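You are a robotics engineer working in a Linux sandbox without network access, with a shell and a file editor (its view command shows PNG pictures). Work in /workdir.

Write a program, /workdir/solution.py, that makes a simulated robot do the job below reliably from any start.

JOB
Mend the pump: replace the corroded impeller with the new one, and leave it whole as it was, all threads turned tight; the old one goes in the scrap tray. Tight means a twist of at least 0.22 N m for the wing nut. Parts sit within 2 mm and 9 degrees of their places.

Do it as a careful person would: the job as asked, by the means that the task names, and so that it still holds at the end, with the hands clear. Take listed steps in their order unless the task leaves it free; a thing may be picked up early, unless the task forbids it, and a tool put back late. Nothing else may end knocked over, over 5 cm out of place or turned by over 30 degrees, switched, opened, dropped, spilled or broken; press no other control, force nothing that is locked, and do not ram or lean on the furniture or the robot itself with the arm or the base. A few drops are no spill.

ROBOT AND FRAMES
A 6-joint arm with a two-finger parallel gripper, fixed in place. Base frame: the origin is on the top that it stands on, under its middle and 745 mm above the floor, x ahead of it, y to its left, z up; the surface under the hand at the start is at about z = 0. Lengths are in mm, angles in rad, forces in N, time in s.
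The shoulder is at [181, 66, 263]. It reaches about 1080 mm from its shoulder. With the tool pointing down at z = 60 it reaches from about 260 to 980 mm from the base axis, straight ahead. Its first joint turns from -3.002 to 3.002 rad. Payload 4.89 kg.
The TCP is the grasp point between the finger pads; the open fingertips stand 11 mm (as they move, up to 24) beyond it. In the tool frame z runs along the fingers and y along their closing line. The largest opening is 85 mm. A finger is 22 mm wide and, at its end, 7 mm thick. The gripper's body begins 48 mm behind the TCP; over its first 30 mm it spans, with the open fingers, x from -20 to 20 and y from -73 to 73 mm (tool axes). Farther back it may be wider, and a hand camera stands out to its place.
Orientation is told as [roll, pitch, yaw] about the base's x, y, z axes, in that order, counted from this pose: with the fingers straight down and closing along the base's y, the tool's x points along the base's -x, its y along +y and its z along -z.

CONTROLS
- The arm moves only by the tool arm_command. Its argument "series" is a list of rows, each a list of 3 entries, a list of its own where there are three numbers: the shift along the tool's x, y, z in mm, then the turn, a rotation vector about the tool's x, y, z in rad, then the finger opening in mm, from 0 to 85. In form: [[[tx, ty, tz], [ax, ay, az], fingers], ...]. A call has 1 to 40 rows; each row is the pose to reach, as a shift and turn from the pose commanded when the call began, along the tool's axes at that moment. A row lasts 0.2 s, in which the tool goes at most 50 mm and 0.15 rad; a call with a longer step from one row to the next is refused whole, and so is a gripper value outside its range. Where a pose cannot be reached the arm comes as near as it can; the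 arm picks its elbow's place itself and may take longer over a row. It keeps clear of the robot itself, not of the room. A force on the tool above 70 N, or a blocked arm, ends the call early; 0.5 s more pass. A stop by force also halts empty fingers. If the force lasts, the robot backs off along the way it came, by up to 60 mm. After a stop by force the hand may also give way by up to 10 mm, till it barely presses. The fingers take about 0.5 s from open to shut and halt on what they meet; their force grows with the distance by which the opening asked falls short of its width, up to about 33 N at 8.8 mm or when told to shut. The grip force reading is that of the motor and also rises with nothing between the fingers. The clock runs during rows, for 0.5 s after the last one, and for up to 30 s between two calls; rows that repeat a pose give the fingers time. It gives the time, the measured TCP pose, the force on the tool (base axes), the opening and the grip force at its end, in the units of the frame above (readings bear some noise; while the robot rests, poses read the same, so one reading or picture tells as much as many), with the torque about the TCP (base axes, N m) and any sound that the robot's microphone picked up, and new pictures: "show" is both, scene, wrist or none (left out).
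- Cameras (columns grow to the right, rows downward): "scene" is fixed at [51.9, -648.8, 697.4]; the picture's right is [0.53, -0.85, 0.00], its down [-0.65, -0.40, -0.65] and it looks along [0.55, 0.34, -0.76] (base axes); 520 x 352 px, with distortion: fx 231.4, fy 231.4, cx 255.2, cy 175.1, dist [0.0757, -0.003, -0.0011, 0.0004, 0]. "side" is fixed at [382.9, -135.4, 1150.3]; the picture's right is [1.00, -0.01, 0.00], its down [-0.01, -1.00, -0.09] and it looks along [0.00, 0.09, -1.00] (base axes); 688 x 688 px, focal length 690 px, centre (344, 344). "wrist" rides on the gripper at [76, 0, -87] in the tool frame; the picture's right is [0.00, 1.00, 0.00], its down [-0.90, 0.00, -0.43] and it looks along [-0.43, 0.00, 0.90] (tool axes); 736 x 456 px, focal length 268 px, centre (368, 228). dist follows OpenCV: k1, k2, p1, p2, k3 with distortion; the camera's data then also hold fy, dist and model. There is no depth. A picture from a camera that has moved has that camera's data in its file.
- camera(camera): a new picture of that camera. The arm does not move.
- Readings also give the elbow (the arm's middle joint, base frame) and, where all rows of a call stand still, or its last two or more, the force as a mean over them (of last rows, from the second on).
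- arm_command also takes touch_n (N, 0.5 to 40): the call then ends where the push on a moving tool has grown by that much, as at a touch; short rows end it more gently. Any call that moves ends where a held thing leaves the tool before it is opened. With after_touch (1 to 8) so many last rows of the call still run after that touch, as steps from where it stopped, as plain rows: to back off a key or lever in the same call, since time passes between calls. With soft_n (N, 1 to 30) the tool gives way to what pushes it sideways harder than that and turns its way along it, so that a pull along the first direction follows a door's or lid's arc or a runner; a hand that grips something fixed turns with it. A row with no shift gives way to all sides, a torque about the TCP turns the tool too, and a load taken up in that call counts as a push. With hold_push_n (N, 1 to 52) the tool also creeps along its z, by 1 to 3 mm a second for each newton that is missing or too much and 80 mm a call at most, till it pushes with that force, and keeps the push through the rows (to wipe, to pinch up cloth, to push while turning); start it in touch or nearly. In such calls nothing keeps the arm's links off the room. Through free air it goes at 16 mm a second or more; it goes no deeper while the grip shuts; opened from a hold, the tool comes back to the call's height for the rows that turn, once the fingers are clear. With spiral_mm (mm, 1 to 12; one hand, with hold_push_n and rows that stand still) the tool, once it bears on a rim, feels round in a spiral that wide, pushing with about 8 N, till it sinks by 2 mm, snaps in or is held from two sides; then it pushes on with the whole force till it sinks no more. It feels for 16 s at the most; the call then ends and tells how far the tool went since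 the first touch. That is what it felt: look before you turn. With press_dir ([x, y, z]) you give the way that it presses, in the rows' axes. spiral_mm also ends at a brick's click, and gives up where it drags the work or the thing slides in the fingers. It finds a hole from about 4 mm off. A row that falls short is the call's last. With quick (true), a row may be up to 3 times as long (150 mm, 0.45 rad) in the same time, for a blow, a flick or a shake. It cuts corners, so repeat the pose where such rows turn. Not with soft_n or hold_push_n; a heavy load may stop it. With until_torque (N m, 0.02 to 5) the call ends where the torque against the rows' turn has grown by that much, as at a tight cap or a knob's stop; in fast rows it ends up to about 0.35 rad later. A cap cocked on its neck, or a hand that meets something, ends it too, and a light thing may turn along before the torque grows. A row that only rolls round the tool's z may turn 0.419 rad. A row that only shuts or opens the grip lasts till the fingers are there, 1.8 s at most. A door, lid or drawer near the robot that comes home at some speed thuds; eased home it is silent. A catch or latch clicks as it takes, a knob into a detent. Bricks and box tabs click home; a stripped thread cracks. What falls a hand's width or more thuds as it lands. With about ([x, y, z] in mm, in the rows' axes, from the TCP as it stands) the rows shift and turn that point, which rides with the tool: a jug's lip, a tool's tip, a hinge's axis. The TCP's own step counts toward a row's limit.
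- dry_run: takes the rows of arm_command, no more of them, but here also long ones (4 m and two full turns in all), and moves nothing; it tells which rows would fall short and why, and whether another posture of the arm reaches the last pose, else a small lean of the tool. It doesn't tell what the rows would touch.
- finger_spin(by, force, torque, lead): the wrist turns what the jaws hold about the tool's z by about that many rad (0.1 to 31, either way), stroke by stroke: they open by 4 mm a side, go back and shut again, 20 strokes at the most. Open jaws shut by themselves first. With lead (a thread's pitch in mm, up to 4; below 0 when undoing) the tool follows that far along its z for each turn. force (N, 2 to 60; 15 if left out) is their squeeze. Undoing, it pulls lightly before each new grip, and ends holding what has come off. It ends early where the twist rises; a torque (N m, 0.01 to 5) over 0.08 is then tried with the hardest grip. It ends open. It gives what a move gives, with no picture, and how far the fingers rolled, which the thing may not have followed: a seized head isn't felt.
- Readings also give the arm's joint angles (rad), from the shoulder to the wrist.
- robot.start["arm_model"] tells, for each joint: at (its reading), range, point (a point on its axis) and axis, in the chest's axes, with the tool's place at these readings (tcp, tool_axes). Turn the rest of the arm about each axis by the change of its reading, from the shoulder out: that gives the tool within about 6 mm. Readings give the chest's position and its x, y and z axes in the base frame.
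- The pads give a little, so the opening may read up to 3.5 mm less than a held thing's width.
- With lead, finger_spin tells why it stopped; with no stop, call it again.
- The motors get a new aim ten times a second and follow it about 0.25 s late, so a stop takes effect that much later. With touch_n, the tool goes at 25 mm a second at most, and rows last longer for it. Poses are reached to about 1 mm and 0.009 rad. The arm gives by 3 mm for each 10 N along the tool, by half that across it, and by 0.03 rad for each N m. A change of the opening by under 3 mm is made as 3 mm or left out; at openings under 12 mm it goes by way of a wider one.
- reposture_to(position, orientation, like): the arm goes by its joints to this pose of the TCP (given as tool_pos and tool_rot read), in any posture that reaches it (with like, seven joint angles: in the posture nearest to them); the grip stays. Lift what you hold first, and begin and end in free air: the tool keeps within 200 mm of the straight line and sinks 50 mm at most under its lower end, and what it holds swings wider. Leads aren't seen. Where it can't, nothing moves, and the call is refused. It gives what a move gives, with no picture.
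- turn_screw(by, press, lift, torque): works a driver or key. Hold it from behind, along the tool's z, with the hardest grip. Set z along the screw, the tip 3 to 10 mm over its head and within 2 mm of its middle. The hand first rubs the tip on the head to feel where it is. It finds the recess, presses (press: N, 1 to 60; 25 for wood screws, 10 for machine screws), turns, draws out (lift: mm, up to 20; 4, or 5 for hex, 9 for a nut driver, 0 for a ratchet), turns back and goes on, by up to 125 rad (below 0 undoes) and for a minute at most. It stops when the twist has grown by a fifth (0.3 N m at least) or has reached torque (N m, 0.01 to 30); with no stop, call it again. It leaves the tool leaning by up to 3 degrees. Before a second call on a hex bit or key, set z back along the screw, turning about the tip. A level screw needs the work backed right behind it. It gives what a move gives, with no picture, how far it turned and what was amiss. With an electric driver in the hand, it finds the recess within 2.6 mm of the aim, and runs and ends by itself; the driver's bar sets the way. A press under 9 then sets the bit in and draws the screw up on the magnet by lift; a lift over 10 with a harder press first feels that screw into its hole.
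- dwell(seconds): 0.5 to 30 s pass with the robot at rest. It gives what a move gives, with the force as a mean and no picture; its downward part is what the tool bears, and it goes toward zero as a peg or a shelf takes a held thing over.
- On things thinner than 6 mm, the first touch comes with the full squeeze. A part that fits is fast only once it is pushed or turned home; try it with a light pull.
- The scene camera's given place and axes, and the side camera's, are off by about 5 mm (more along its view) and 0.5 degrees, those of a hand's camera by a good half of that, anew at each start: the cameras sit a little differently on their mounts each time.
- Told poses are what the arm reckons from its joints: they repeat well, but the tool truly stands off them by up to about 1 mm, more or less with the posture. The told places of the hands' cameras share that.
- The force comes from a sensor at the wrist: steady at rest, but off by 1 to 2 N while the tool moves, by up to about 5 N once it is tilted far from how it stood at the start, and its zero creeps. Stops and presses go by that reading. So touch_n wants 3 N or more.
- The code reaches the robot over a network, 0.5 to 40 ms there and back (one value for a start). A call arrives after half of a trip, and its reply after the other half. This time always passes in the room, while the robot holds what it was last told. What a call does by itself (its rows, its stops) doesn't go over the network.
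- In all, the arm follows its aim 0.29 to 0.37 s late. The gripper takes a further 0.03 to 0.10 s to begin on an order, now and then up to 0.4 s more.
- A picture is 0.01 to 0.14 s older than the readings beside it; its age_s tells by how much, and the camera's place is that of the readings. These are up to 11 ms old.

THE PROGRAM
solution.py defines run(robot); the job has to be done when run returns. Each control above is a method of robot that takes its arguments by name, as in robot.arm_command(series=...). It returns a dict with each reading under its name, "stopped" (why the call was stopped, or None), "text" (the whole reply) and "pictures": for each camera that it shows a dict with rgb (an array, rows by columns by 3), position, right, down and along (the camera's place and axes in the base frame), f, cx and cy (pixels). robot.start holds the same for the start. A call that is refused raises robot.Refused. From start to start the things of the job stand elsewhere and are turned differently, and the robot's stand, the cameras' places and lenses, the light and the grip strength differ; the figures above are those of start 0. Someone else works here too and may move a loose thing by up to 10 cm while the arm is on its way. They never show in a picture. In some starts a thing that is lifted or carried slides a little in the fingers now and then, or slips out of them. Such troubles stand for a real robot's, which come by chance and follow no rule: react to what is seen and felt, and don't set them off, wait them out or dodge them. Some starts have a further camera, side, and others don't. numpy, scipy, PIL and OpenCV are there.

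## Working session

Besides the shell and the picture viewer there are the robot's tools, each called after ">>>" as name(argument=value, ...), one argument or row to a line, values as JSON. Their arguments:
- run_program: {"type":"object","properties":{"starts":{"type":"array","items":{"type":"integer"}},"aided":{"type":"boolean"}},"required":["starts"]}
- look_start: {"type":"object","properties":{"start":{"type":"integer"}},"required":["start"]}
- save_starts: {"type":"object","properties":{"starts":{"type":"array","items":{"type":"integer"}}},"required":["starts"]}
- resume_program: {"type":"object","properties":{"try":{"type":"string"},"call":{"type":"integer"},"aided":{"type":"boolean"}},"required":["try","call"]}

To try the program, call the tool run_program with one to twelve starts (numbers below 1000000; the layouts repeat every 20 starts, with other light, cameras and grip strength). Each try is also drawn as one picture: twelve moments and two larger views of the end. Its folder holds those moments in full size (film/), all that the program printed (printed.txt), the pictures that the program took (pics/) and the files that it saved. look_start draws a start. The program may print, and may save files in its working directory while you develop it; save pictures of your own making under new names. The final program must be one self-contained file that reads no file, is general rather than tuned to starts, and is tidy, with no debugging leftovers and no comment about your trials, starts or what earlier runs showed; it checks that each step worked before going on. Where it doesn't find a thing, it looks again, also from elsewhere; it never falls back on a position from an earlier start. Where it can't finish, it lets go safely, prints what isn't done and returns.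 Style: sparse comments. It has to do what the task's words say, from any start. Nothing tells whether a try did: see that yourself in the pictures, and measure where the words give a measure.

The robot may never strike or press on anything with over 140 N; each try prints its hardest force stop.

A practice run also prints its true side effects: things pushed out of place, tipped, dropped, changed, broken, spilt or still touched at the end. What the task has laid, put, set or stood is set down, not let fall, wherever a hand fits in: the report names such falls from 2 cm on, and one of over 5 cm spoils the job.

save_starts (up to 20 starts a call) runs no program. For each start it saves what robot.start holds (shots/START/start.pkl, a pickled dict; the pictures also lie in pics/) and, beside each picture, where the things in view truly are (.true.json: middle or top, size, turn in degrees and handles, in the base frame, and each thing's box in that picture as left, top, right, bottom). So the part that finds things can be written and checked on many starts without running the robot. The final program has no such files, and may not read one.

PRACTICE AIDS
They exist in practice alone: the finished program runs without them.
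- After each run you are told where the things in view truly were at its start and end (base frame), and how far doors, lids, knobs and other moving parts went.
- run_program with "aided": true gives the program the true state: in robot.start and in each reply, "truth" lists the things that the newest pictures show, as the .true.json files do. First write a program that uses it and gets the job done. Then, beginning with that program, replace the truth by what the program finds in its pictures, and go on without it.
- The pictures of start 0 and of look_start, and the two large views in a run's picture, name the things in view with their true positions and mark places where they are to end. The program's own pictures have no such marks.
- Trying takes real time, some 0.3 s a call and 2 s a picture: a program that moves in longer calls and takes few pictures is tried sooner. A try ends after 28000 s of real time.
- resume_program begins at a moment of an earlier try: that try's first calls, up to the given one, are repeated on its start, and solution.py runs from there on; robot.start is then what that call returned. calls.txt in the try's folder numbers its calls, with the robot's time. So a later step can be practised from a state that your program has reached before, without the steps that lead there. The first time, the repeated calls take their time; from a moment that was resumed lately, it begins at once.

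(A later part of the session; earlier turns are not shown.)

```bash
cd /workdir && cat dev/plan.py
```

```text
PUMP = [(0, 0, 90, 75, 0, 16), (0, 0, 65, 32, 0, 46), (0, 0, 0, 0, 53, 152), (0, -48, 24, 12, 0, 130)]
FLANGE_FOOT = 135
FLANGE = [(0, 0, 79, 8, 3, 15), (68, 0, 0, 0, 3, 36), (-68, 0, 0, 0, 3, 36), (0, 0, 0, 0, 6, 40)]
BOLTS = np.array([(u, v, 20) for u in (-76, 76) for v in (-61, 61)], float)
PUMP += [(u, v, 0, 0, 7, 23) for u, v, _ in BOLTS]
COVER_SEAT, IMPELLER_SEAT, NUT_SEAT, STUD = 150.0, 152.0, 160.0, 68.0


class Bench:
    """What stands on the table, and how high."""

    CELL, TALL = 4, 275
    LINK = np.vstack([circle(70, 0, 6), circle(64, -42, 12), circle(44, -68, 9), circle(20, -81, 5), -85 * UP])

    def __init__(self, pump, things, arm):
        self.pump, self.things, self.arm = pump, things, arm
        self.wall = math.inf
        self.points = lattice(pump.pos, 700, self.CELL)
        self.table = np.ones(self.points.shape[:2], bool)
        self.bare = self.clutter = self.bulk = self.barred = ~self.table
        self.leeway = np.full(self.table.shape, math.inf)

    def chart(self, views):
        """Adds the bare table that the views show. What is neither that nor known counts as tall clutter."""
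        woods = np.array([view.read(ndimage.grey_opening(view.wood, 4), self.points) for view in views])
        labels, _ = ndimage.label(ndimage.binary_opening(ndimage.binary_closing(woods.max(0) > 0.7), iterations=2))
        wood = labels == np.bincount(labels[labels > 0], minlength=2).argmax()
        known, off_base = self.top(self.points, 22) > 0, np.linalg.norm(self.points, axis=-1) > 250
        if self.wall == math.inf:
            flat = self.pump.local(self.points)[..., :2]
            low, high = flat[wood].min(0), flat[wood].max(0)
            self.table, self.wall = ((flat >= low) & (flat <= high)).all(-1), high[1]
            covered = ([view.read(view.clear, self.points) for view in views] - woods).max(0) > 0.3
            self.bulk = self.hulls(covered & ndimage.binary_erosion(self.table, iterations=4) & off_base & ~known)
        self.bare = (self.bare | self.table & (wood | known)) & ~self.bulk
        unknown = self.table & ~self.bare & off_base
        solid = ndimage.binary_opening(ndimage.binary_closing(unknown, iterations=8), iterations=6)
        self.clutter = solid | ndimage.binary_dilation(self.bulk, iterations=4)
        self.leeway = ndimage.distance_transform_edt(~self.clutter) * self.CELL

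    def hulls(self, chart):
        """The convex hulls of the patches that are too large to be one of the job's things."""
        solid = ndimage.binary_opening(ndimage.binary_closing(chart, iterations=2), iterations=8)
        labels, count = ndimage.label(ndimage.binary_dilation(solid, iterations=8, mask=chart | solid))
        hulls = np.zeros(chart.shape, np.uint8)
        for cells in (np.argwhere(labels == i + 1) for i in range(count)):
            if len(cells) * self.CELL ** 2 > 150 ** 2:
                cv2.fillConvexPoly(hulls, cv2.convexHull(np.int32(cells[:, ::-1])), 1)
        return hulls > 0

    def lookup(self, chart, points):
        index = np.round((points[..., :2] - self.points[0, 0, :2]) / self.CELL).astype(int).clip(0, len(chart) - 1)
        return chart[index[..., 0], index[..., 1]]

    def top(self, points, margin=0.0, skip=None, under=False):
        """The height of whatever is known to stand within margin of each point; under allows for overhangs."""
        top = np.zeros(points.shape[:-1])
        bodies = [(self.pump, PUMP), (Place(self.pump([0, 0, FLANGE_FOOT]), self.pump.axes), FLANGE)]
        bodies += [t.body for t in self.things if t is not skip and not t.lost]
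        for place, solids in bodies:
            flat = ((points - place.pos) @ rz(place.yaw))[..., :2]
            near = np.abs(flat).max(-1) < 95 + margin
            if under:
                near &= points[..., 2] > place.pos[2] - 30 - margin
            flat, highest = flat[near], top[near]
            for x, y, half_x, half_y, radius, height in solids:
                out = np.abs(flat - [x, y]) - [half_x, half_y]
                beyond = np.linalg.norm(out.clip(0), axis=-1) + np.minimum(out.max(-1), 0)
                highest = np.maximum(highest, (beyond <= radius + margin) * (place.pos[2] + height))
            top[near] = highest
        return top

    def shape(self, pose, load=None):
        points = hand_points(round(pose.grip if load is None else load.grip))
        if load is not None:
            points = np.vstack([points, load.in_hand(load.points)])
        return np.vstack([pose.pos + points @ pose.axes.T, self.links(pose)])

    def links(self, pose):
        return (self.arm.links(pose)[:-4, None] + self.LINK).reshape(-1, 3)

    def fouls(self, pose):
        """Whether the arm behind the hand would touch anything."""
        links = self.links(pose)
        return self.rise(links, 0) > 8 or self.walled(links) > 0

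    def walled(self, points):
        """How far the points get into the wall. It is taken to stand at the table's edge behind the pump."""
        return max(0.0, self.pump.local(points)[:, 1].max() - self.wall + 30)

    def rise(self, points, margin, skip=None, under=True):
        """How far the points would have to go up to be clear; below 0 if they are."""
        return float((self.top(points, margin, skip, under) - points[:, 2]).max())

    def way_out(self, pose, load=None):
        """Poses that back along the fingers till nothing stands over the hand."""
        way = [pose]
        while len(way) < 10 and self.rise(self.shape(way[-1], load), 6, load, False) > 0:
            way.append(way[-1].backed(15))
        return way[1:] if np.linalg.norm(pose.lean) > 0.1 else []

    def crowding(self, points, margin=0.0):
        return float(((self.lookup(self.leeway, points) <= margin) & (points[:, 2] < self.TALL)).mean())

    def bother(self, points, pose, skip):
        """A cost for how near the upper part of the hand and the arm come to anything."""
        upper = points[points[:, 2] > pose.pos[2]]
        return (sum(0.3 * (self.rise(upper, margin, skip) > 0) for margin in (6, 10, 18, 30))
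                + 30 * self.crowding(points) + sum(1.5 * bool(self.crowding(points, margin)) for margin in (0, 30)))

    def lifted(self, line, load, low):
        """The way along the line, raised over everything; if low, it keeps no higher than that needs."""
        poses = line[:1]
        for a, b in zip(line, line[1:]):
            change = abs(b.yaw - a.yaw) + 2 * np.linalg.norm(b.lean - a.lean)
            n = math.ceil(max(np.linalg.norm(a.pos - b.pos) / 40, change / 0.45))
            poses += [a.toward(b, (i + 1) / n) for i in range(n)]
        if low:
            poses[1:-1] = [p.but(pos=at(p.pos, min(line[0].pos[2], line[-1].pos[2]))) for p in poses[1:-1]]
        floor = 55 if apart(line[0].pos, line[-1].pos) > 40 else 0
        heights, wall = [], self.walled(self.shape(line[0], load))
        for pose in poses:
            points = self.shape(pose, load)
            if self.walled(points) > wall:
                return None
            rise = max(self.rise(points, 14, load, False), floor - points[:, 2].min())
            if floor and self.crowding(points):
                rise = max(rise, self.TALL - points[:, 2].min())
            heights.append(pose.pos[2] + max(0, rise + 8))
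        heights = ndimage.maximum_filter1d(heights, 3, mode="nearest")
        heights = np.minimum(np.maximum.accumulate(heights), np.maximum.accumulate(heights[::-1])[::-1])
        way = [pose.but(pos=at(pose.pos, z), grip=line[-1].grip) for pose, z in zip(poses, heights)]
        way[0] = way[0].but(grip=line[0].grip)
        return way

    def run_out(self):
        """For each cell, how far a thing could roll from the pump in about its direction."""
        rays = self.pump.pos + np.arange(0, 640, 8)[:, None, None] * circle(1, 0, 72)
        lengths = 8.0 * self.lookup(self.table & ~self.bulk, rays).cumprod(0).sum(0)
        x, y, _ = np.moveaxis(self.points - self.pump.pos, -1, 0)
        return ndimage.uniform_filter1d(lengths, 11, mode="wrap")[np.floor(np.arctan2(y, x) * 36 / PI).astype(int)]

    def spots(self, thing, near):
        """Free places on the table, the best first: with room all round, and well away from edges and clutter."""
        free = self.bare & ~self.barred & (self.top(self.points, 0, thing) == 0)
        room, safety = (ndimage.distance_transform_edt(m) * self.CELL for m in (free, self.table & ~self.clutter))
        reach, from_pump, way = (np.linalg.norm((self.points - p)[..., :2], axis=-1) for p in (0, self.pump.pos, near))
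        score = (200 + room.clip(0, 110 + 0.4 * thing.radius) + 0.8 * safety.clip(0, 220)
                 + 0.8 * from_pump.clip(0, 240) - 0.25 * way + 0.1 * thing.weight * self.run_out())
        allowed = (room > thing.radius + 12) & (from_pump > 190) & (reach > 400) & (reach < 830)
        return [point for _, point in peaks(score * allowed, self.points, 0, 45, 12)]

    def refuge(self, point):
        """The nearest place that lies clear of clutter and of all that is known."""
        clear = self.bare & (self.leeway > 90) & (self.top(self.points, 85) == 0)
        places = self.points[clear & (np.linalg.norm(self.points, axis=-1) > 380)]
        return places[cdist([point], places).argmin()]

    def bar(self, point):
        self.barred = self.barred | (np.linalg.norm((self.points - point)[..., :2], axis=-1) < 30)

    def plausible(self, thing, place):
        if self.lookup(self.bulk, place.pos) and (isinstance(thing, Tray) or place(thing.points)[:, 2].min() > 8):
            return False
        if isinstance(thing, Cover) and place.pos[2] > 100 and place.tilt > 1.2:
            return False
        alike = [t for t in self.things if type(t) is Nut is type(thing) and t is not thing and not t.lost]
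        return -6 < place([0, 0, thing.middle])[2] < 240 and all(apart(t.centre, place.pos) > 12 for t in alike)

    def layers(self, skip):
        """Two charts of heights: below all that overhangs, and on top of it."""
        return [self.top(self.points, 0, skip, under) for under in (True, False)]

    def in_sight(self, eye, points, layers):
        """Whether the eye sees each point past all that stands in the charts."""
        free = points[..., 2] < eye[2] - 20
        for height in np.arange(points[..., 2].min(), min(eye[2], 210), 4):
            along = ((height - points[..., 2:]) / (eye[2] - points[..., 2:])).clip(0, 1)
            passing = points + along * (eye - points)
            free &= self.lookup(layers[int(height > FLANGE_FOOT)], passing) < passing[..., 2]
        return free

    def unhidden(self, view, z, skip):
        """For each pixel, whether it sees down to the height z."""
        eye = view.origin
        return view.coarse(lambda rays: self.in_sight(
            eye, eye + rays / np.minimum(rays[..., 2:], -0.05) * (z - eye[2]), self.layers(skip)))

    def viewpoints(self, point, thing):
        """Clear poses that show the point from close by, each with its camera's place; the best first."""
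        poses = []
        offsets = (0, 0), (50, 70), (50, -70), (76, 0), (-80, 0), (30, 140), (30, -140)
        for yaw, offset in itertools.product(self.arm.yaws(point, 0, PI / 6), offsets):
            pose = Pose(point + rz(yaw) @ [*offset, 58 + thing.radius], yaw, 85)
            hand = self.shape(pose)
            pose = pose.raised(max(0, self.rise(hand, 14, None, False) + 12, self.TALL * bool(self.crowding(hand))))
            for _ in range(3):
                pose = pose.raised(50 * self.arm.awkward(pose))
            eye = pose.pos + pose.axes @ EYE
            sight = np.linspace(point, eye, 30)[3:]
            hidden = self.rise(sight, 6, thing) > 4 or cdist(sight, self.arm.body(pose)).min() < 75
            if not hidden and self.crowding(sight) < 0.3 and not self.arm.awkward(pose):
                cost = np.linalg.norm(eye - point) + 70 * (apart(eye, point) < 30) + 300 * self.crowding(sight)
                poses.append((cost + 10 * abs(yaw - self.arm.neutral(point)), pose, eye))
        return [(pose, eye) for _, pose, eye in sorted(poses, key=lambda p: p[0])]

    def candidates(self, thing, views, tried=()):
        """Points where the views may show the thing, the likeliest first. Those tried in vain count for less."""
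        layers, scores = self.layers(thing), []
        points = np.array([self.points + (tops + max(thing.middle, 6))[..., None] * UP for tops in layers])
        for layer in points:
            shown = np.array([view.read(view.clear, layer) * self.in_sight(view.origin, layer, layers)
                              * ramp(np.linalg.norm(layer - view.origin, axis=-1), 640 + 6 * thing.radius, 450)
                              for view in views])
            score = (shown * [thing.signs(view, layer) for view in views]).sum(0) / np.maximum(shown.sum(0), 1.5)
            scores.append(ndimage.gaussian_filter(score, 0.6))
        ground = ndimage.binary_erosion(ndimage.binary_fill_holes(self.bare), iterations=3)
        fringe = self.table & ~self.bulk & (np.linalg.norm(self.points, axis=-1) > 240)
        score = np.array(scores) * np.where(ground, 1, 0.3 * fringe)
        if isinstance(thing, Cover):
            ring = max(find_ring(views, self.pump([0, 0, z]), 70)[0] for z in range(196, 240, 6))
            score *= (points[..., 2] < 130) | (ring > 0.18)
        if isinstance(thing, Nut):
            others = [t.place.pos for t in self.things if isinstance(t, Nut) and t is not thing and not t.lost]
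            for point, radius in [(bolt, 11) for bolt in self.pump(BOLTS)] + [(p, 24) for p in others]:
                score *= np.linalg.norm((points - point) * [1, 1, 0.2], axis=-1) > radius
        for point in tried:
            score[np.linalg.norm(points - point, axis=-1) < 25] *= 0.55
        return [point for _, point in peaks(score, points, max(0.1, 0.6 * score.max()), 2 * thing.radius, 3)]


def leaning(yaw, angle):
    """The lean about the closing line that lowers the camera's side by angle."""
    return -angle * heading(yaw + PI / 2)


LEANS = (-1.22, 0.61)


def swing(before, after):
    """How far a thing has been turned about the vertical."""
    return Place(np.zeros(3), after.axes @ before.axes.T).yaw


class Grasp:
    """A pose that grips a thing; it is kept relative to the thing, so that it can follow it."""

    def __init__(self, thing, pose, handle=None, lean=0.0, low=False):
        self.thing, self.start, self.first = thing, thing.place, pose
        self.handle, self.lean, self.low = handle, lean, low
        self.width = handle.width if handle else thing.width
        self.kind = handle.kind if handle else "plain"

    @property
    def pose(self):
        thing, first = self.thing, self.first
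        twist = 0.0 if isinstance(thing, Impeller) else swing(self.start, thing.place)
        twist = wrap(twist, PI) if self.start.tilt < 0.1 else twist
        shift = rz(twist) @ (first.pos - self.start([0, 0, thing.middle]))
        return first.but(pos=thing.centre + shift, yaw=first.yaw + twist, lean=rz(twist) @ first.lean)


def bite(thing, pose, width):
    """The thing's points that come between the pads, in the tool frame."""
    points = (thing.place(thing.points) - pose.pos) @ pose.axes
    return points[(np.abs(points[:, 0]) < 10.5) & (points[:, 2] < fingertip(width) - 0.5)]


def headroom(thing, bench, pose, width, margin):
    """How far the hand would have to go up to be clear, both open and shut."""
    return 0.7 + max(bench.rise(bench.shape(pose), margin, thing),
                     bench.rise(bench.shape(pose.but(grip=width)), margin / 3, thing))


def proper_grasps(thing, bench):
    """(cost, grasp) for the plain grasps and those by a handle."""
    place, arm = thing.place, bench.arm
    if place.tilt < 0.1:
        for yaw in arm.yaws(place.pos, *thing.plain_yaws(place)):
            pose = Pose(place([0, 0, thing.hold]), yaw, thing.opening)
            if headroom(thing, bench, pose, thing.width, 3) <= 0:
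                yield 0.2 * (abs(wrap(yaw - place.yaw, PI / 2)) > 0.1), Grasp(thing, pose)
    axis = place.axes[:, 2]
    for handle in thing.handles():
        pinch, opening = place(handle.pinch), handle.width + (20 if handle.width > 35 else 13)
        yaws = [yaw for first in handle.yaws for yaw in arm.yaws(pinch, first, PI)]
        for yaw, lean in itertools.product(yaws, np.arange(-12, 10, 1 if place.tilt > 0.1 else 3) * 0.087):
            askew = wrap(math.atan2(-axis @ heading(yaw), axis[2]) - lean)
            if not handle.askew[0] <= abs(askew) <= handle.askew[1]:
                continue
            pose = Pose(pinch, yaw, opening, leaning(yaw, lean) + handle.cant)
            pose = pose.backed(fingertip(handle.width) - handle.depth)
            rise = headroom(thing, bench, pose, handle.width, 3)
            pose = pose.raised(max(rise, 0))
            cost = 3 + handle.cost + abs(axis @ pose.axes[:, 1]) + 0.3 * max(rise, 0)
            if handle.kind == "firm":
                left, held = abs(askew + np.clip(-askew, *LEANS)), bite(thing, pose, handle.width)
                if len(held) == 0 or np.ptp(held[:, 1]) < handle.width - 2.5:
                    continue
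                cost += 0.6 * abs(askew) + abs(lean) + 1.5 * left + 3 * (left > thing.righting)
            else:
                cost += 3 * abs(lean) + 4
            if rise <= handle.depth + 3:
                yield cost, Grasp(thing, pose, handle, lean, rise > -1)


def rough_grasp(thing, bench, aim, shift):
    """(cost, pose, width, rise) for the deepest clear grip in the attitude of aim, or None."""
    points = (thing.place(thing.points) - aim.pos) @ aim.axes
    for depth in (15, 12.5, 10, 8, 6):
        tip = points[:, 2].min() + depth
        near = points[points[:, 2] < tip + 1]
        x = (near[:, 0].min() + near[:, 0].max()) / 2 + shift
        across = near[np.abs(near[:, 0] - x) < 13, 1]
        if len(across) == 0:
            return None
        width, y = np.ptp(across), (across.min() + across.max()) / 2
        pose = aim.but(pos=aim.pos + aim.axes @ [x, y, tip - fingertip(width)], grip=max(12, width + 8))
        rise, held = headroom(thing, bench, pose, width, 1.5), bite(thing, pose, width)
        if rise > 30 or len(held) == 0:
            return None
        if rise <= 0:
            left, right = (held[np.abs(held[:, 1] - side) < 1] for side in (held[:, 1].min(), held[:, 1].max()))
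            skew = cdist(left[:, ::2], right[:, ::2]).min() / (width + 4)
            shallow = fingertip(width) - max(left[:, 2].min(), right[:, 2].min()) < 2.5
            return 12 - 0.2 * depth + 3 * skew + 2 * shallow + 0.15 * abs(shift), pose, width, rise


def rough_grasps(thing, bench):
    """(cost, grasp) for grips from any side, which only serve to carry the thing to a freer place."""
    yaws, leans = bench.arm.yaws(thing.centre, 0, PI / 10), np.arange(-4, 4) * 0.27
    for yaw, lean, cant in itertools.product(yaws, leans, (0, -0.22, 0.22, -0.45, 0.45)):
        aim = Pose(thing.centre, yaw, 0, leaning(yaw, lean) + cant * heading(yaw))
        if bench.rise(bench.shape(aim.backed(35)), 0, thing) < 10:
            fits = (rough_grasp(thing, bench, aim, shift) for shift in (0, -6, 6))
            for cost, pose, width, rise in itertools.islice(filter(None, fits), 1):
                handle = Handle([yaw], None, None, width, None, "rough")
                yield cost + abs(lean) + 2 * abs(cant), Grasp(thing, pose, handle, lean, rise > -1.5)


def grasps(thing, bench):
    """Clear grasps, the best first."""
    def ranked(offers):
        for cost, grasp in offers:
            pose = grasp.first
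            shut = bench.shape(pose.but(grip=grasp.width))
            cost += 0.15 * abs(pose.yaw - bench.arm.neutral(pose.pos)) + bench.bother(shut, pose, thing)
            for other in thing.failed:
                change = other.first.axes - pose.axes
                cost += 2 * (np.linalg.norm(change) < 0.4) + 1.5 * (np.linalg.norm(change[:, 2]) < 0.15)
            if not bench.walled(shut):
                yield cost + 20 * bench.arm.awkward(pose), grasp

    found = sorted(ranked(proper_grasps(thing, bench)), key=lambda f: f[0])
    good = [grasp for cost, grasp in found[:12] if cost < 11]
    yield from good
    found = found[len(good):] + list(ranked(rough_grasps(thing, bench) if thing.light else []))
    yield from [grasp for _, grasp in sorted(found, key=lambda f: f[0])[:100]]


def drags(thing, bench):
    """Ways to draw a thing along under the shut fingertips, the best first, as (pose on it, pose at the end)."""
    body, found = thing.place(thing.points), []
    crest = body[body[:, 2] > body[:, 2].max() - 3]
    crest = crest[cdist(crest, crest).sum(1).argmin()]
    for angle in np.arange(16) * PI / 8:
        way = np.array([10, 20, 32, 45])[:, None] * heading(angle)
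        snag = np.mean([(bench.top(body + step, 1, thing) > body[:, 2] + 2).mean() for step in way])
        room = sum(bench.rise(body + way[-1], margin, thing) < 3 for margin in (8, 16, 30))
        for yaw, lean in itertools.product(bench.arm.yaws(crest, 0, PI / 6), np.arange(-3, 3) * 0.27):
            pose = Pose(crest + 11 * abs(math.sin(lean)) * UP, yaw, 0, leaning(yaw, lean)).backed(fingertip(0))
            end = pose.but(pos=pose.pos + way[-1])
            if snag < 0.15 and all(bench.rise(bench.shape(pose.toward(end, t)), 2, thing) < 0 for t in (0, 0.5, 1)):
                cost = 40 * snag - room + abs(lean) + 0.15 * abs(yaw - bench.arm.neutral(crest))
                found.append((cost + 20 * bench.arm.awkward(pose) + 30 * bench.crowding(bench.shape(end)), pose, end))
    return [way[1:] for way in sorted(found, key=lambda f: f[0])]


def rolling(thing, pose):
    """From a pose with the held thing at a tilt: the poses that swing it upright about its lowest point
    while it pivots between the pads, and the place in which it ends."""
    place = thing.in_hand.carried(pose)
    body = place(thing.points)
    toe, hinge = body[body[:, 2].argmin()], pose.axes[:, 1]
    angle = math.atan2(np.cross(place.axes[:, 2], UP) @ hinge, place.axes[2, 2])
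    end = Place(toe + turn(angle * hinge) @ (place.pos - toe), turn(angle * hinge) @ place.axes)
    if abs(angle) < 0.6 or abs(angle) > thing.righting and thing.grasp.kind != "loose":
        return [], place
    lever = place(thing.grasp.handle.pinch) - toe
    return [pose.but(pos=pose.pos + turn(a * hinge) @ lever - lever) for a in np.linspace(0, angle, 25)[1:]], end


def setdowns(thing, foot, bench, upright):
    """Clear ways to set the held thing down on foot, the best first, as (pose of the touch, poses that roll it
    on from there, its place at the end). It is stood upright if asked and possible, else laid as it was."""
    held, grasp, arm, found = thing.in_hand, thing.grasp, bench.arm, []
    askew = math.atan2(held.axes[0, 2], -held.axes[2, 2])
    loose = grasp.kind == "loose"
    leans = [(grasp.lean, 9.0, loose)]
    if grasp.kind == "rough":
        leans += [(share * grasp.lean, 13 - 3 * share, False) for share in (0.6, 0)]
    if upright and grasp.kind == "firm":
        for lean in np.arange(-15, 10) * 0.087:
            left = abs(askew + lean)
            if (left < thing.righting or left < abs(askew + grasp.lean) - 0.6) and abs(lean) < abs(askew) + 0.05:
                leans.append((lean, abs(lean) + 2 * left + 2 * (left > thing.righting), True))
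    for (lean, cost, righted), yaw in itertools.product(leans, arm.yaws(foot, arm.neutral(foot), PI / 8)):
        pose = Pose(foot, yaw, 0, leaning(yaw, lean))
        end = rolling(thing, pose)[1] if righted else held.carried(pose)
        low = held.carried(pose)(thing.points)[:, 2].min()
        pose = pose.but(pos=2 * foot - at(end([0, 0, thing.middle]), low))
        roll, end = rolling(thing, pose) if righted else ([], held.carried(pose))

        def rise(p):
            return bench.rise(bench.shape(p.but(grip=thing.grip + 14)), 5, thing)
        hand, short = bench.shape(pose, thing), max(rise(pose), 0)
        if short > 5 or bench.walled(hand):
            continue
        roll = list(itertools.takewhile(lambda p: rise(p) < -1, roll))
        cost += 0.3 * abs(wrap(yaw - arm.neutral(foot))) + 0.3 * short + 1.3 * bench.bother(hand, pose, thing)
        plain, period = thing.plain_yaws(end)
        cost += 1.5 * max(0, abs(wrap(plain - arm.neutral(foot), period)) - 2)
        cost += 1.5 * abs(end.axes[:, 2] @ heading(arm.neutral(foot))) * (end.tilt > thing.righting)
        if roll:
            last = bench.shape(roll[-1], None)
            cost += 0.05 * roll[-1].pos[2] + bench.bother(last, roll[-1], thing) + 100 * bool(bench.walled(last))
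        found.append((cost + 20 * arm.awkward(pose), pose, roll, end))
    return [way[1:] for way in sorted(found, key=lambda f: f[0])]
```

```bash
cd /workdir && sed -n 305,338p dev/job.py
```

```text
        # Clutter may overhang, so the hand feels its way out from beside it before it goes higher.
        if here.pos[2] < 150 and self.bench.crowding(self.bench.shape(here, thing)):
            here = self.arm.cmd
            self.move(here.but(pos=at(self.bench.refuge(here.pos), here.pos[2])), step=5, touch_n=6)

    def hoist(self):
        """A thing in a loose grip swings down as the pads rise. Leaning away from its neck drags it nearer plumb."""
        thing, here = self.held, self.arm.cmd
        grasp, place = thing.grasp, thing.in_hand.carried(here)
        lever = place([0, 0, grasp.handle.pinch[2]]) - place(grasp.handle.pinch)
        hanging = Rotation.align_vectors([-UP, here.but(lean=(0, 0, 0)).axes[:, 1]], [lever, here.axes[:, 1]])[0]
        axes = hanging.as_matrix() @ place.axes
        grasp.lean = math.copysign(0.33, axes[:, 2] @ heading(here.yaw))
        top = here.but(pos=here.pos + at(lever, 125), lean=(0, 0, 0))
        leant = top.but(lean=leaning(top.yaw, grasp.lean))
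        self.move(here.but(pos=here.pos + at(0.15 * lever, 55)), top, top, leant, leant, step=5)
        pinch = thing.in_hand.carried(self.arm.cmd)(grasp.handle.pinch)
        thing.in_hand = Place(pinch - axes @ grasp.handle.pinch, axes).within(self.arm.cmd)

    def release(self):
        thing, self.held = self.held, None
        thing.failed = []
        self.arm.grip(min(85, thing.grip + 18))

    def roll_down(self, pose, roll):
        """Swings the held thing down about its toe. While the hand passes over the toe, it has to press it hard."""
        thing = self.held
        if thing.grasp.kind == "loose":
            steep = [p for p in roll if p.pos[2] > 0.8 * pose.pos[2]]
            sunk = self.arm.now.pos[2] - pose.pos[2]
            self.move(*[p.raised(sunk) for p in steep], step=6, hold_push_n=12)
            pose, roll = steep[-1], roll[len(steep):]
        fading = np.linspace(self.arm.now.pos[2] - pose.pos[2], 0, len(roll))
        self.move(*[p.raised(dz) for p, dz in zip(roll, fading)], step=4, touch_n=20)
```

```bash
cd /workdir && grep -n "pump " runs/047_start110/log.txt | head -3; grep -n "#339" runs/047_start110/log.txt; ls runs/047_start110 | head -20; ls runs/047_start110/film; grep -n "33[5-9]\|34[0-1]" runs/047_start110/calls.txt | cut -c1-400 | head
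```

```text
23:  35.3 #22   > pump [291.9, -274.2, 0.0] y-44.9 t0 TRUE [291.6, -274.4, 176.0] y-45.0 t0
384:1011.3 #339 park/set_down 37  [387.1, -172.1, 155.0] [0.0, -0.87, 1.33] w 39.6 F [2.2, 1.4, -6.6] Tz 0.18 stopped in row 4: the force on the tool passed its limit at 78 N (the    
cal.pkl
calls.txt
chart.png
d000_survey.json
d000_survey.png
d001_look_round.json
d001_look_round.png
d002_look_round.json
d002_look_round.png
d003_look_round.json
d003_look_round.png
d004_survey.json
d004_survey.png
d005_survey.json
d005_survey.png
d006_survey.json
d006_survey.png
d007_survey.json
d007_survey.png
d008_survey.json
00_0s.png
01_41s.png
02_75s.png
03_122s.png
04_180s.png
05_277s.png
06_343s.png
07_476s.png
08_672s.png
09_882s.png
10_978s.png
11_1107s.png
335:335 1005.0 s arm_command
336:336 1008.0 s arm_command
337:337 1011.3 s arm_command
338:338 1012.3 s dry_run
339:339 1013.6 s arm_command
340:340 1014.4 s arm_command
341:341 1015.6 s dry_run
```

```bash
cd /workdir && cat dev/arm.py
```

```text
"""Mends the pump: wing nuts and cover off, corroded impeller into the scrap tray, new one in, and all back on."""
import collections
import functools
import itertools
import math

import cv2
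import numpy as np
from scipy import ndimage, optimize
from scipy.spatial.distance import cdist
from scipy.spatial.transform import Rotation

PI = math.pi
UP = np.array([0.0, 0.0, 1.0])
DOWN = np.diag([-1.0, 1.0, -1.0])
EYE = np.array([76.0, 0.0, -87.0])


class Missed(Exception):
    """Something went wrong that another attempt may mend."""


class Trouble(Exception):
    """The job can't be finished."""


def turn(vector):
    return cv2.Rodrigues(np.array(vector, float))[0]


def rz(angle):
    return turn([0, 0, angle])


def heading(angle):
    return np.array([math.cos(angle), math.sin(angle), 0.0])


def bearing(v):
    return math.atan2(v[1], v[0])


def wrap(angle, period=2 * PI):
    return (angle + period / 2) % period - period / 2


def at(point, z):
    return np.array([point[0], point[1], z], float)


def apart(a, b):
    return math.hypot(a[0] - b[0], a[1] - b[1])


def attitude(yaw, lean):
    return turn(lean) @ rz(yaw) @ DOWN


def fingertip(opening):
    """How far the fingertips stand beyond the TCP."""
    return 24 - 57.15 * (0.995 - math.sqrt(1 - (opening / 114.3 - 0.105) ** 2))


FINGER_BOXES = 9


def hand_boxes(opening):
    """The hand as boxes in the tool frame: first what its camera sees, then the rest."""
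    w, tip = opening / 2, fingertip(opening)
    finger = [((-11, w, tip - 20), (11, w + 8, tip)), ((-11, w, tip - 40), (11, w + 13, tip - 20)),
              ((-20, w, tip - 62), (20, w + 32, tip - 33)), ((-20, 0, -90), (20, 62 + w / 4, tip - 50))]
    other = [((lo[0], -hi[1], lo[2]), (hi[0], -lo[1], hi[2])) for lo, hi in finger]
    return np.array(finger + other + [((-36, -36, -80), (36, 36, -62)), ((-38, -38, -150), (38, 38, -80)),
                                      ((-48, -24, -150), (0, 24, -80)), ((-24, -48, -150), (24, 48, -80)),
                                      ((38, -24, -118), (100, 24, -74)), ((-46, -46, -300), (46, 46, -150))])


def box_points(low, high, gap):
    ticks = [np.linspace(a, b, math.ceil((b - a) / gap) + 1) for a, b in zip(low, high)]
    return np.stack(np.meshgrid(*ticks), -1).reshape(-1, 3)


@functools.lru_cache(maxsize=None)
def hand_points(opening):
    return np.vstack([box_points(low, high, 11 if high[2] > -30 else 19) for low, high in hand_boxes(opening)])


class Pose:
    """A TCP position, an unwrapped yaw, a finger opening and a lean off the vertical."""

    def __init__(self, pos, yaw, grip, lean=(0, 0, 0)):
        self.pos, self.yaw, self.grip = np.array(pos, float), float(yaw), float(grip)
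        self.lean = np.array(lean, float)
        self.axes = attitude(self.yaw, self.lean)

    def but(self, **changes):
        fields = dict(pos=self.pos, yaw=self.yaw, grip=self.grip, lean=self.lean)
        return Pose(**{**fields, **changes})

    def raised(self, dz):
        return self.but(pos=self.pos + dz * UP)

    def backed(self, distance):
        return self.but(pos=self.pos - distance * self.axes[:, 2])

    def toward(self, other, t):
        return Pose(self.pos + t * (other.pos - self.pos), self.yaw + t * (other.yaw - self.yaw),
                    other.grip, self.lean + t * (other.lean - self.lean))


class Arm:
    """Moves in absolute poses and keeps track of the pose that was last commanded."""

    ROLL = 2.93

    def __init__(self, robot):
        self.robot, self.last = robot, robot.start
        model = robot.start["arm_model"]
        self.pivot = np.array(model["point"][0]) + robot.start["chest position"]
        joints = np.array(model["point"] + [model["tcp"]]) - model["point"][0]
        ahead, aside, up = (joints @ rz(model["at"][0])).T
        self.offset, self.forearm_offset, self.shoulder_offset = aside[-1], aside[4], aside[1]
        self.upper_arm, self.forearm = np.hypot(np.diff(ahead), np.diff(up))[2:4]
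        last_axis = np.array(model["axis"][-1])
        self.hand_length = (joints[-1] - joints[5]) @ last_axis
        self.wrist_length = np.linalg.norm(joints[-1] - joints[5] - self.hand_length * last_axis)
        self.column = np.linspace(at(self.pivot, 0), self.pivot, 7)
        self.cmd = self.measured(85)
        self.halted = self.hopeless = False

    def measured(self, grip):
        joints = self.last["joint angles"]
        axes = Rotation.from_euler("xyz", self.last["tool_rot"]).as_matrix()
        yaw = math.atan2(axes[1, 0] - axes[0, 1], axes[0, 0] + axes[1, 1])
        yaw = joints[0] - joints[-1] + wrap(yaw - joints[0] + joints[-1])
        lean = Rotation.from_matrix(axes @ rz(-yaw)).as_rotvec()
        return Pose(self.last["tool_pos"], yaw, grip, lean)

    @property
    def now(self):
        return self.measured(self.cmd.grip)

    @property
    def width(self):
        return self.last["width"]

    @property
    def force(self):
        return np.array(self.last.get("mean force", self.last["ft_force"]))

    def neutral(self, pos):
        """The yaw at which the last joint stands in the middle of its range."""
        r = max(apart(pos, self.pivot), 1.01 * abs(self.offset))
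        return bearing(pos - self.pivot) - math.asin(self.offset / r)

    def links(self, pose):
        """The middle line of the arm from the wrist to the shoulder, with the elbow up."""
        axis = pose.axes[:, 2]
        wrist = pose.pos - self.hand_length * axis
        side = heading(self.neutral(wrist) + PI / 2)
        link = np.cross(side, axis)
        knuckle = wrist + self.wrist_length * link / (np.linalg.norm(link) + 1e-9)
        end = knuckle + (self.forearm_offset - self.offset) * side
        back = self.pivot + self.forearm_offset * side - end
        far = np.linalg.norm(back)
        cosine = (far ** 2 + self.forearm ** 2 - self.upper_arm ** 2) / (2 * far * self.forearm)
        elbow = end + turn(math.acos(np.clip(cosine, -1, 1)) * side) @ back * self.forearm / far
        joints = (wrist, knuckle, end, elbow, elbow + (self.shoulder_offset - self.forearm_offset) * side,
                  self.pivot + self.shoulder_offset * side)
        return np.vstack([np.linspace(a, b, n, endpoint=False) for a, b, n in zip(joints, joints[1:], (2, 3, 9, 3, 9))])

    def body(self, pose):
        """The middle line of all the robot but its hand."""
        return np.vstack([self.links(pose), self.column])

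    def awkward(self, pose):
        """Whether the arm would be all but stretched, or the wrist or the hand too near to the robot itself."""
        body, hand = self.body(pose), pose.pos + hand_points(round(pose.grip))[::3] @ pose.axes.T
        return bool(np.linalg.norm(body[5] - self.pivot) > 0.95 * (self.upper_arm + self.forearm)
                    or cdist(body[:6], self.column).min() < 144 or cdist(hand, body[17:]).min() < 78)

    def upright(self, pose):
        """The pose without its lean; close to the robot it is turned about the wrist."""
        plumb = pose.but(lean=(0, 0, 0))
        return plumb.but(pos=at(self.links(pose)[0], pose.pos[2] + 40)) if self.awkward(plumb) else plumb

    def yaws(self, pos, yaw, period):
        """All equivalents of a yaw that the wrist allows at pos."""
        middle = self.neutral(pos)
        first = middle + wrap(yaw - middle, period)
        return [y for y in first + period * np.arange(-12, 13) if abs(y - middle) < self.ROLL]

    def series(self, poses):
        here = self.cmd
        return [[(here.axes.T @ (p.pos - here.pos)).tolist(),
                 Rotation.from_matrix(here.axes.T @ p.axes).as_rotvec().tolist(), p.grip] for p in poses]

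    def rows(self, poses, step):
        rows, a = [], self.cmd
        for b in poses:
            shift, tilt = np.linalg.norm(b.pos - a.pos), np.linalg.norm(b.lean - a.lean)
            only_roll = rows and shift < 1 and tilt < 1e-6
            angle = abs(b.yaw - a.yaw) + tilt
            n = max(1, math.ceil(shift / step), math.ceil(angle / (0.4 if only_roll else 0.14)))
            rows += [a.toward(b, (i + 1) / n) for i in range(n)]
            a = b
        return rows

    def reaches(self, *poses):
        ways, a = [], self.cmd
        for b in poses:
            n = max(1, math.ceil(abs(b.yaw - a.yaw) / 1.5))
            ways += [a.toward(b, (i + 1) / n) for i in range(n)]
            a = b
        series, before = self.series(ways), np.zeros(3)
        for row in series:
            # Long rows need their turns counted on past half a turn.
            angle = np.linalg.norm(row[1]) + 1e-9
            before = min((np.array(row[1]) * (1 + k * 2 * PI / angle) for k in (0, -1)),
                         key=lambda v: np.linalg.norm(v - before))
            row[1] = before.tolist()
        if len(series) > 40:
            series = [series[round(i)] for i in np.linspace(0, len(series) - 1, 40)]
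        try:
            objection = self.robot.dry_run(series=series).get("would fall short", "")
        except self.robot.Refused as refusal:
            objection = str(refusal)
        self.hopeless = "no clear posture" in objection
        return not objection

    def move(self, *poses, step=40, show=None, **options):
        """Runs through the poses; False if a touch, a force or the arm's reach ended it early."""
        rows = self.rows(poses, step)
        while rows:
            part, rows = rows[:40], rows[40:]
            extra = {"show": show} if show and not rows else {}
            self.last = self.robot.arm_command(series=self.series(part), **extra, **options)
            self.halted = bool(self.last["stopped"]) or any(key.startswith("out of reach") for key in self.last)
            self.cmd = part[-1]
            if self.halted or "hold_push_n" in options:
                self.cmd = self.now
            if self.halted:
                return False
        return True

    def lines(self, here, goal):
        """Ways to the goal: straight ones, then swings round the first joint. The tool travels upright if it can."""
        far = np.linalg.norm(here.axes - goal.axes) > 0.5 or apart(here.pos, goal.pos) > 60
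        a, b = (self.upright(p) if far and np.linalg.norm(p.lean) > 0.2 else p for p in (here, goal))
        yield [here, a, b, goal]
        halfway = (here.pos + goal.pos) / 2
        if a is not here:
            yield [here, here.but(pos=halfway), b, goal]
        if b is not goal:
            yield [here, a, goal.but(pos=halfway), goal]
        r0, r1 = apart(a.pos, self.pivot), apart(b.pos, self.pivot)
        a0, a1 = bearing(a.pos - self.pivot), bearing(b.pos - self.pivot)
        swing = np.clip(a1 - a0, -0.5, 0.5)
        for r, dz in ((r0, 0), (r0, 30), (r0 + 15, 60), (r1, 0), (max(r0, r1) + 80, 0)):
            yield [here, a] + [a.toward(b, t / 2).but(pos=at(self.pivot + r * heading(a0 + t * swing), a.pos[2] + dz))
                               for t in (0, 0.5, 1)] + [b, goal]

    def trim(self):
        """In free air: draws the record of the commanded pose toward the measured one."""
        now = self.now
        parted = np.linalg.norm(now.pos - self.cmd.pos) > 1.5 or np.abs(now.axes - self.cmd.axes).max() > 0.012
        self.cmd = now if parted else self.cmd.toward(now, 0.4)

    def settle(self, pose):
        self.trim()
        self.move(pose, pose)

    def grip(self, opening, show=None):
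        pose = self.cmd.but(grip=opening)
        self.move(pose, pose, pose, show=show)
        return self.width
```

```bash
cd /workdir && for s in 116 107 100; do echo == $s; grep -n "SABOTAGE\|PRINT" runs/047_start$s/log.txt | cut -c1-160 | tail -6; done; grep -n "candidates\|examine" runs/047_start116/log.txt | cut -c1-200 | head -30
```

```text
== 116
24:  33.7 #22 PRINT kind nut
70: 199.4 #59 SABOTAGE first wing nut at [ 331. -267.   39.] 0 0
1008:1030.6 #991 PRINT FAIL 1 the first wing nut wasn't found
1009:1030.6 #991 PRINT FAIL nut 1 the first wing nut wasn't found
1010:1030.6 #991 PRINT END nut 1
== 107
134: 359.8 #114 PRINT RECOVERED 1 in 150
140: 385.0 #120 SABOTAGE first wing nut at [351. -56.  39.] 0 0
337: 844.5 #309 PRINT Trying again: the first wing nut wasn't where it had been seen
810:1873.8 #776 PRINT FAIL 2 the first wing nut wasn't found
811:1873.8 #776 PRINT FAIL nut 2 the first wing nut wasn't found
812:1873.8 #776 PRINT END nut 2
== 100
24:  34.5 #22 PRINT kind nut
70: 201.4 #59 SABOTAGE first wing nut at [491. 100.  39.] 0 0
551:1232.0 #535 PRINT FAIL 1 the first wing nut wasn't found
552:1232.0 #535 PRINT FAIL nut 1 the first wing nut wasn't found
553:1232.0 #535 PRINT END nut 1
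15:  33.7 #18   > candidates scrap tray [[269.0, -771.0, 20.0]] 2.1s
17:  33.7 #18   > candidates new impeller [[165.0, -647.0, 6.0]] 1.8s
80: 228.6 #71   > candidates first wing nut [[297.0, -195.0, 9.0], [353.0, -35.0, 9.0], [161.0, -515.0, 169.0]] 2.1s
90: 254.7 #80   > examine first wing nut None TRUE [332.0, -265.0, 11.0] y135.0 t0 5.7s
103: 280.5 #92   > examine first wing nut None TRUE [332.0, -265.0, 11.0] y135.0 t0 6.9s
110: 302.8 #98   > examine first wing nut None TRUE [162.0, -382.0, 171.0] y-90.0 t0 9.1s
114: 326.0 #104   > candidates first wing nut [[185.0, -659.0, 19.0]] 2.4s
121: 342.6 #110   > examine first wing nut None TRUE [162.0, -382.0, 171.0] y-90.0 t0 9.3s
125: 366.9 #116   > candidates first wing nut [[129.0, -71.0, 9.0], [133.0, -135.0, 9.0], [133.0, 17.0, 9.0]] 2.0s
146: 386.6 #136   > examine first wing nut None TRUE [332.0, -265.0, 11.0] y135.0 t0 3.2s
162: 407.1 #151   > examine first wing nut None TRUE [332.0, -265.0, 11.0] y135.0 t0 5.8s
188: 427.6 #175   > examine first wing nut None TRUE [332.0, -265.0, 11.0] y135.0 t0 3.9s
199: 451.1 #188   > candidates first wing nut [[-95.0, -203.0, 9.0], [129.0, 45.0, 9.0], [129.0, 81.0, 9.0]] 1.4s
326: 468.0 #313   > examine first wing nut None TRUE [332.0, -265.0, 11.0] y135.0 t0 2.5s
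338: 480.2 #323   > examine first wing nut None TRUE [332.0, -265.0, 11.0] y135.0 t0 3.3s
348: 523.2 #335   > candidates first wing nut [[125.0, -99.0, 9.0], [621.0, -531.0, 9.0], [221.0, 181.0, 9.0]] 1.8s
364: 542.7 #350   > examine first wing nut None TRUE [332.0, -265.0, 11.0] y135.0 t0 6.4s
371: 562.7 #355   > examine first wing nut None TRUE [332.0, -265.0, 11.0] y135.0 t0 6.1s
381: 589.6 #364   > examine first wing nut None TRUE [332.0, -265.0, 11.0] y135.0 t0 10.6s
387: 624.4 #372   > candidates first wing nut [[-151.0, -431.0, 9.0], [-151.0, -395.0, 9.0], [45.0, -1083.0, 9.0]] 2.5s
591: 650.9 #578   > candidates first wing nut [[621.0, -727.0, 9.0]] 2.3s
597: 660.9 #582   > examine first wing nut None TRUE [332.0, -265.0, 11.0] y135.0 t0 6.7s
601: 683.4 #588   > candidates first wing nut [[297.0, -195.0, 9.0], [317.0, -119.0, 9.0], [345.0, -59.0, 9.0]] 2.1s
611: 708.0 #597   > examine first wing nut None TRUE [332.0, -265.0, 11.0] y135.0 t0 5.3s
620: 731.7 #605   > examine first wing nut None TRUE [332.0, -265.0, 11.0] y135.0 t0 5.1s
630: 760.1 #614   > examine first wing nut None TRUE [332.0, -265.0, 11.0] y135.0 t0 4.8s
634: 779.8 #620   > candidates first wing nut [[145.0, 117.0, 9.0], [133.0, -207.0, 9.0], [305.0, -151.0, 9.0]] 2.1s
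658: 803.2 #643   > examine first wing nut None TRUE [332.0, -265.0, 11.0] y135.0 t0 6.1s
673: 833.3 #657   > examine first wing nut None TRUE [162.0, -382.0, 171.0] y-90.0 t0 7.6s
682: 859.0 #665   > examine first wing nut None TRUE [332.0, -265.0, 11.0] y135.0 t0 7.5s
```

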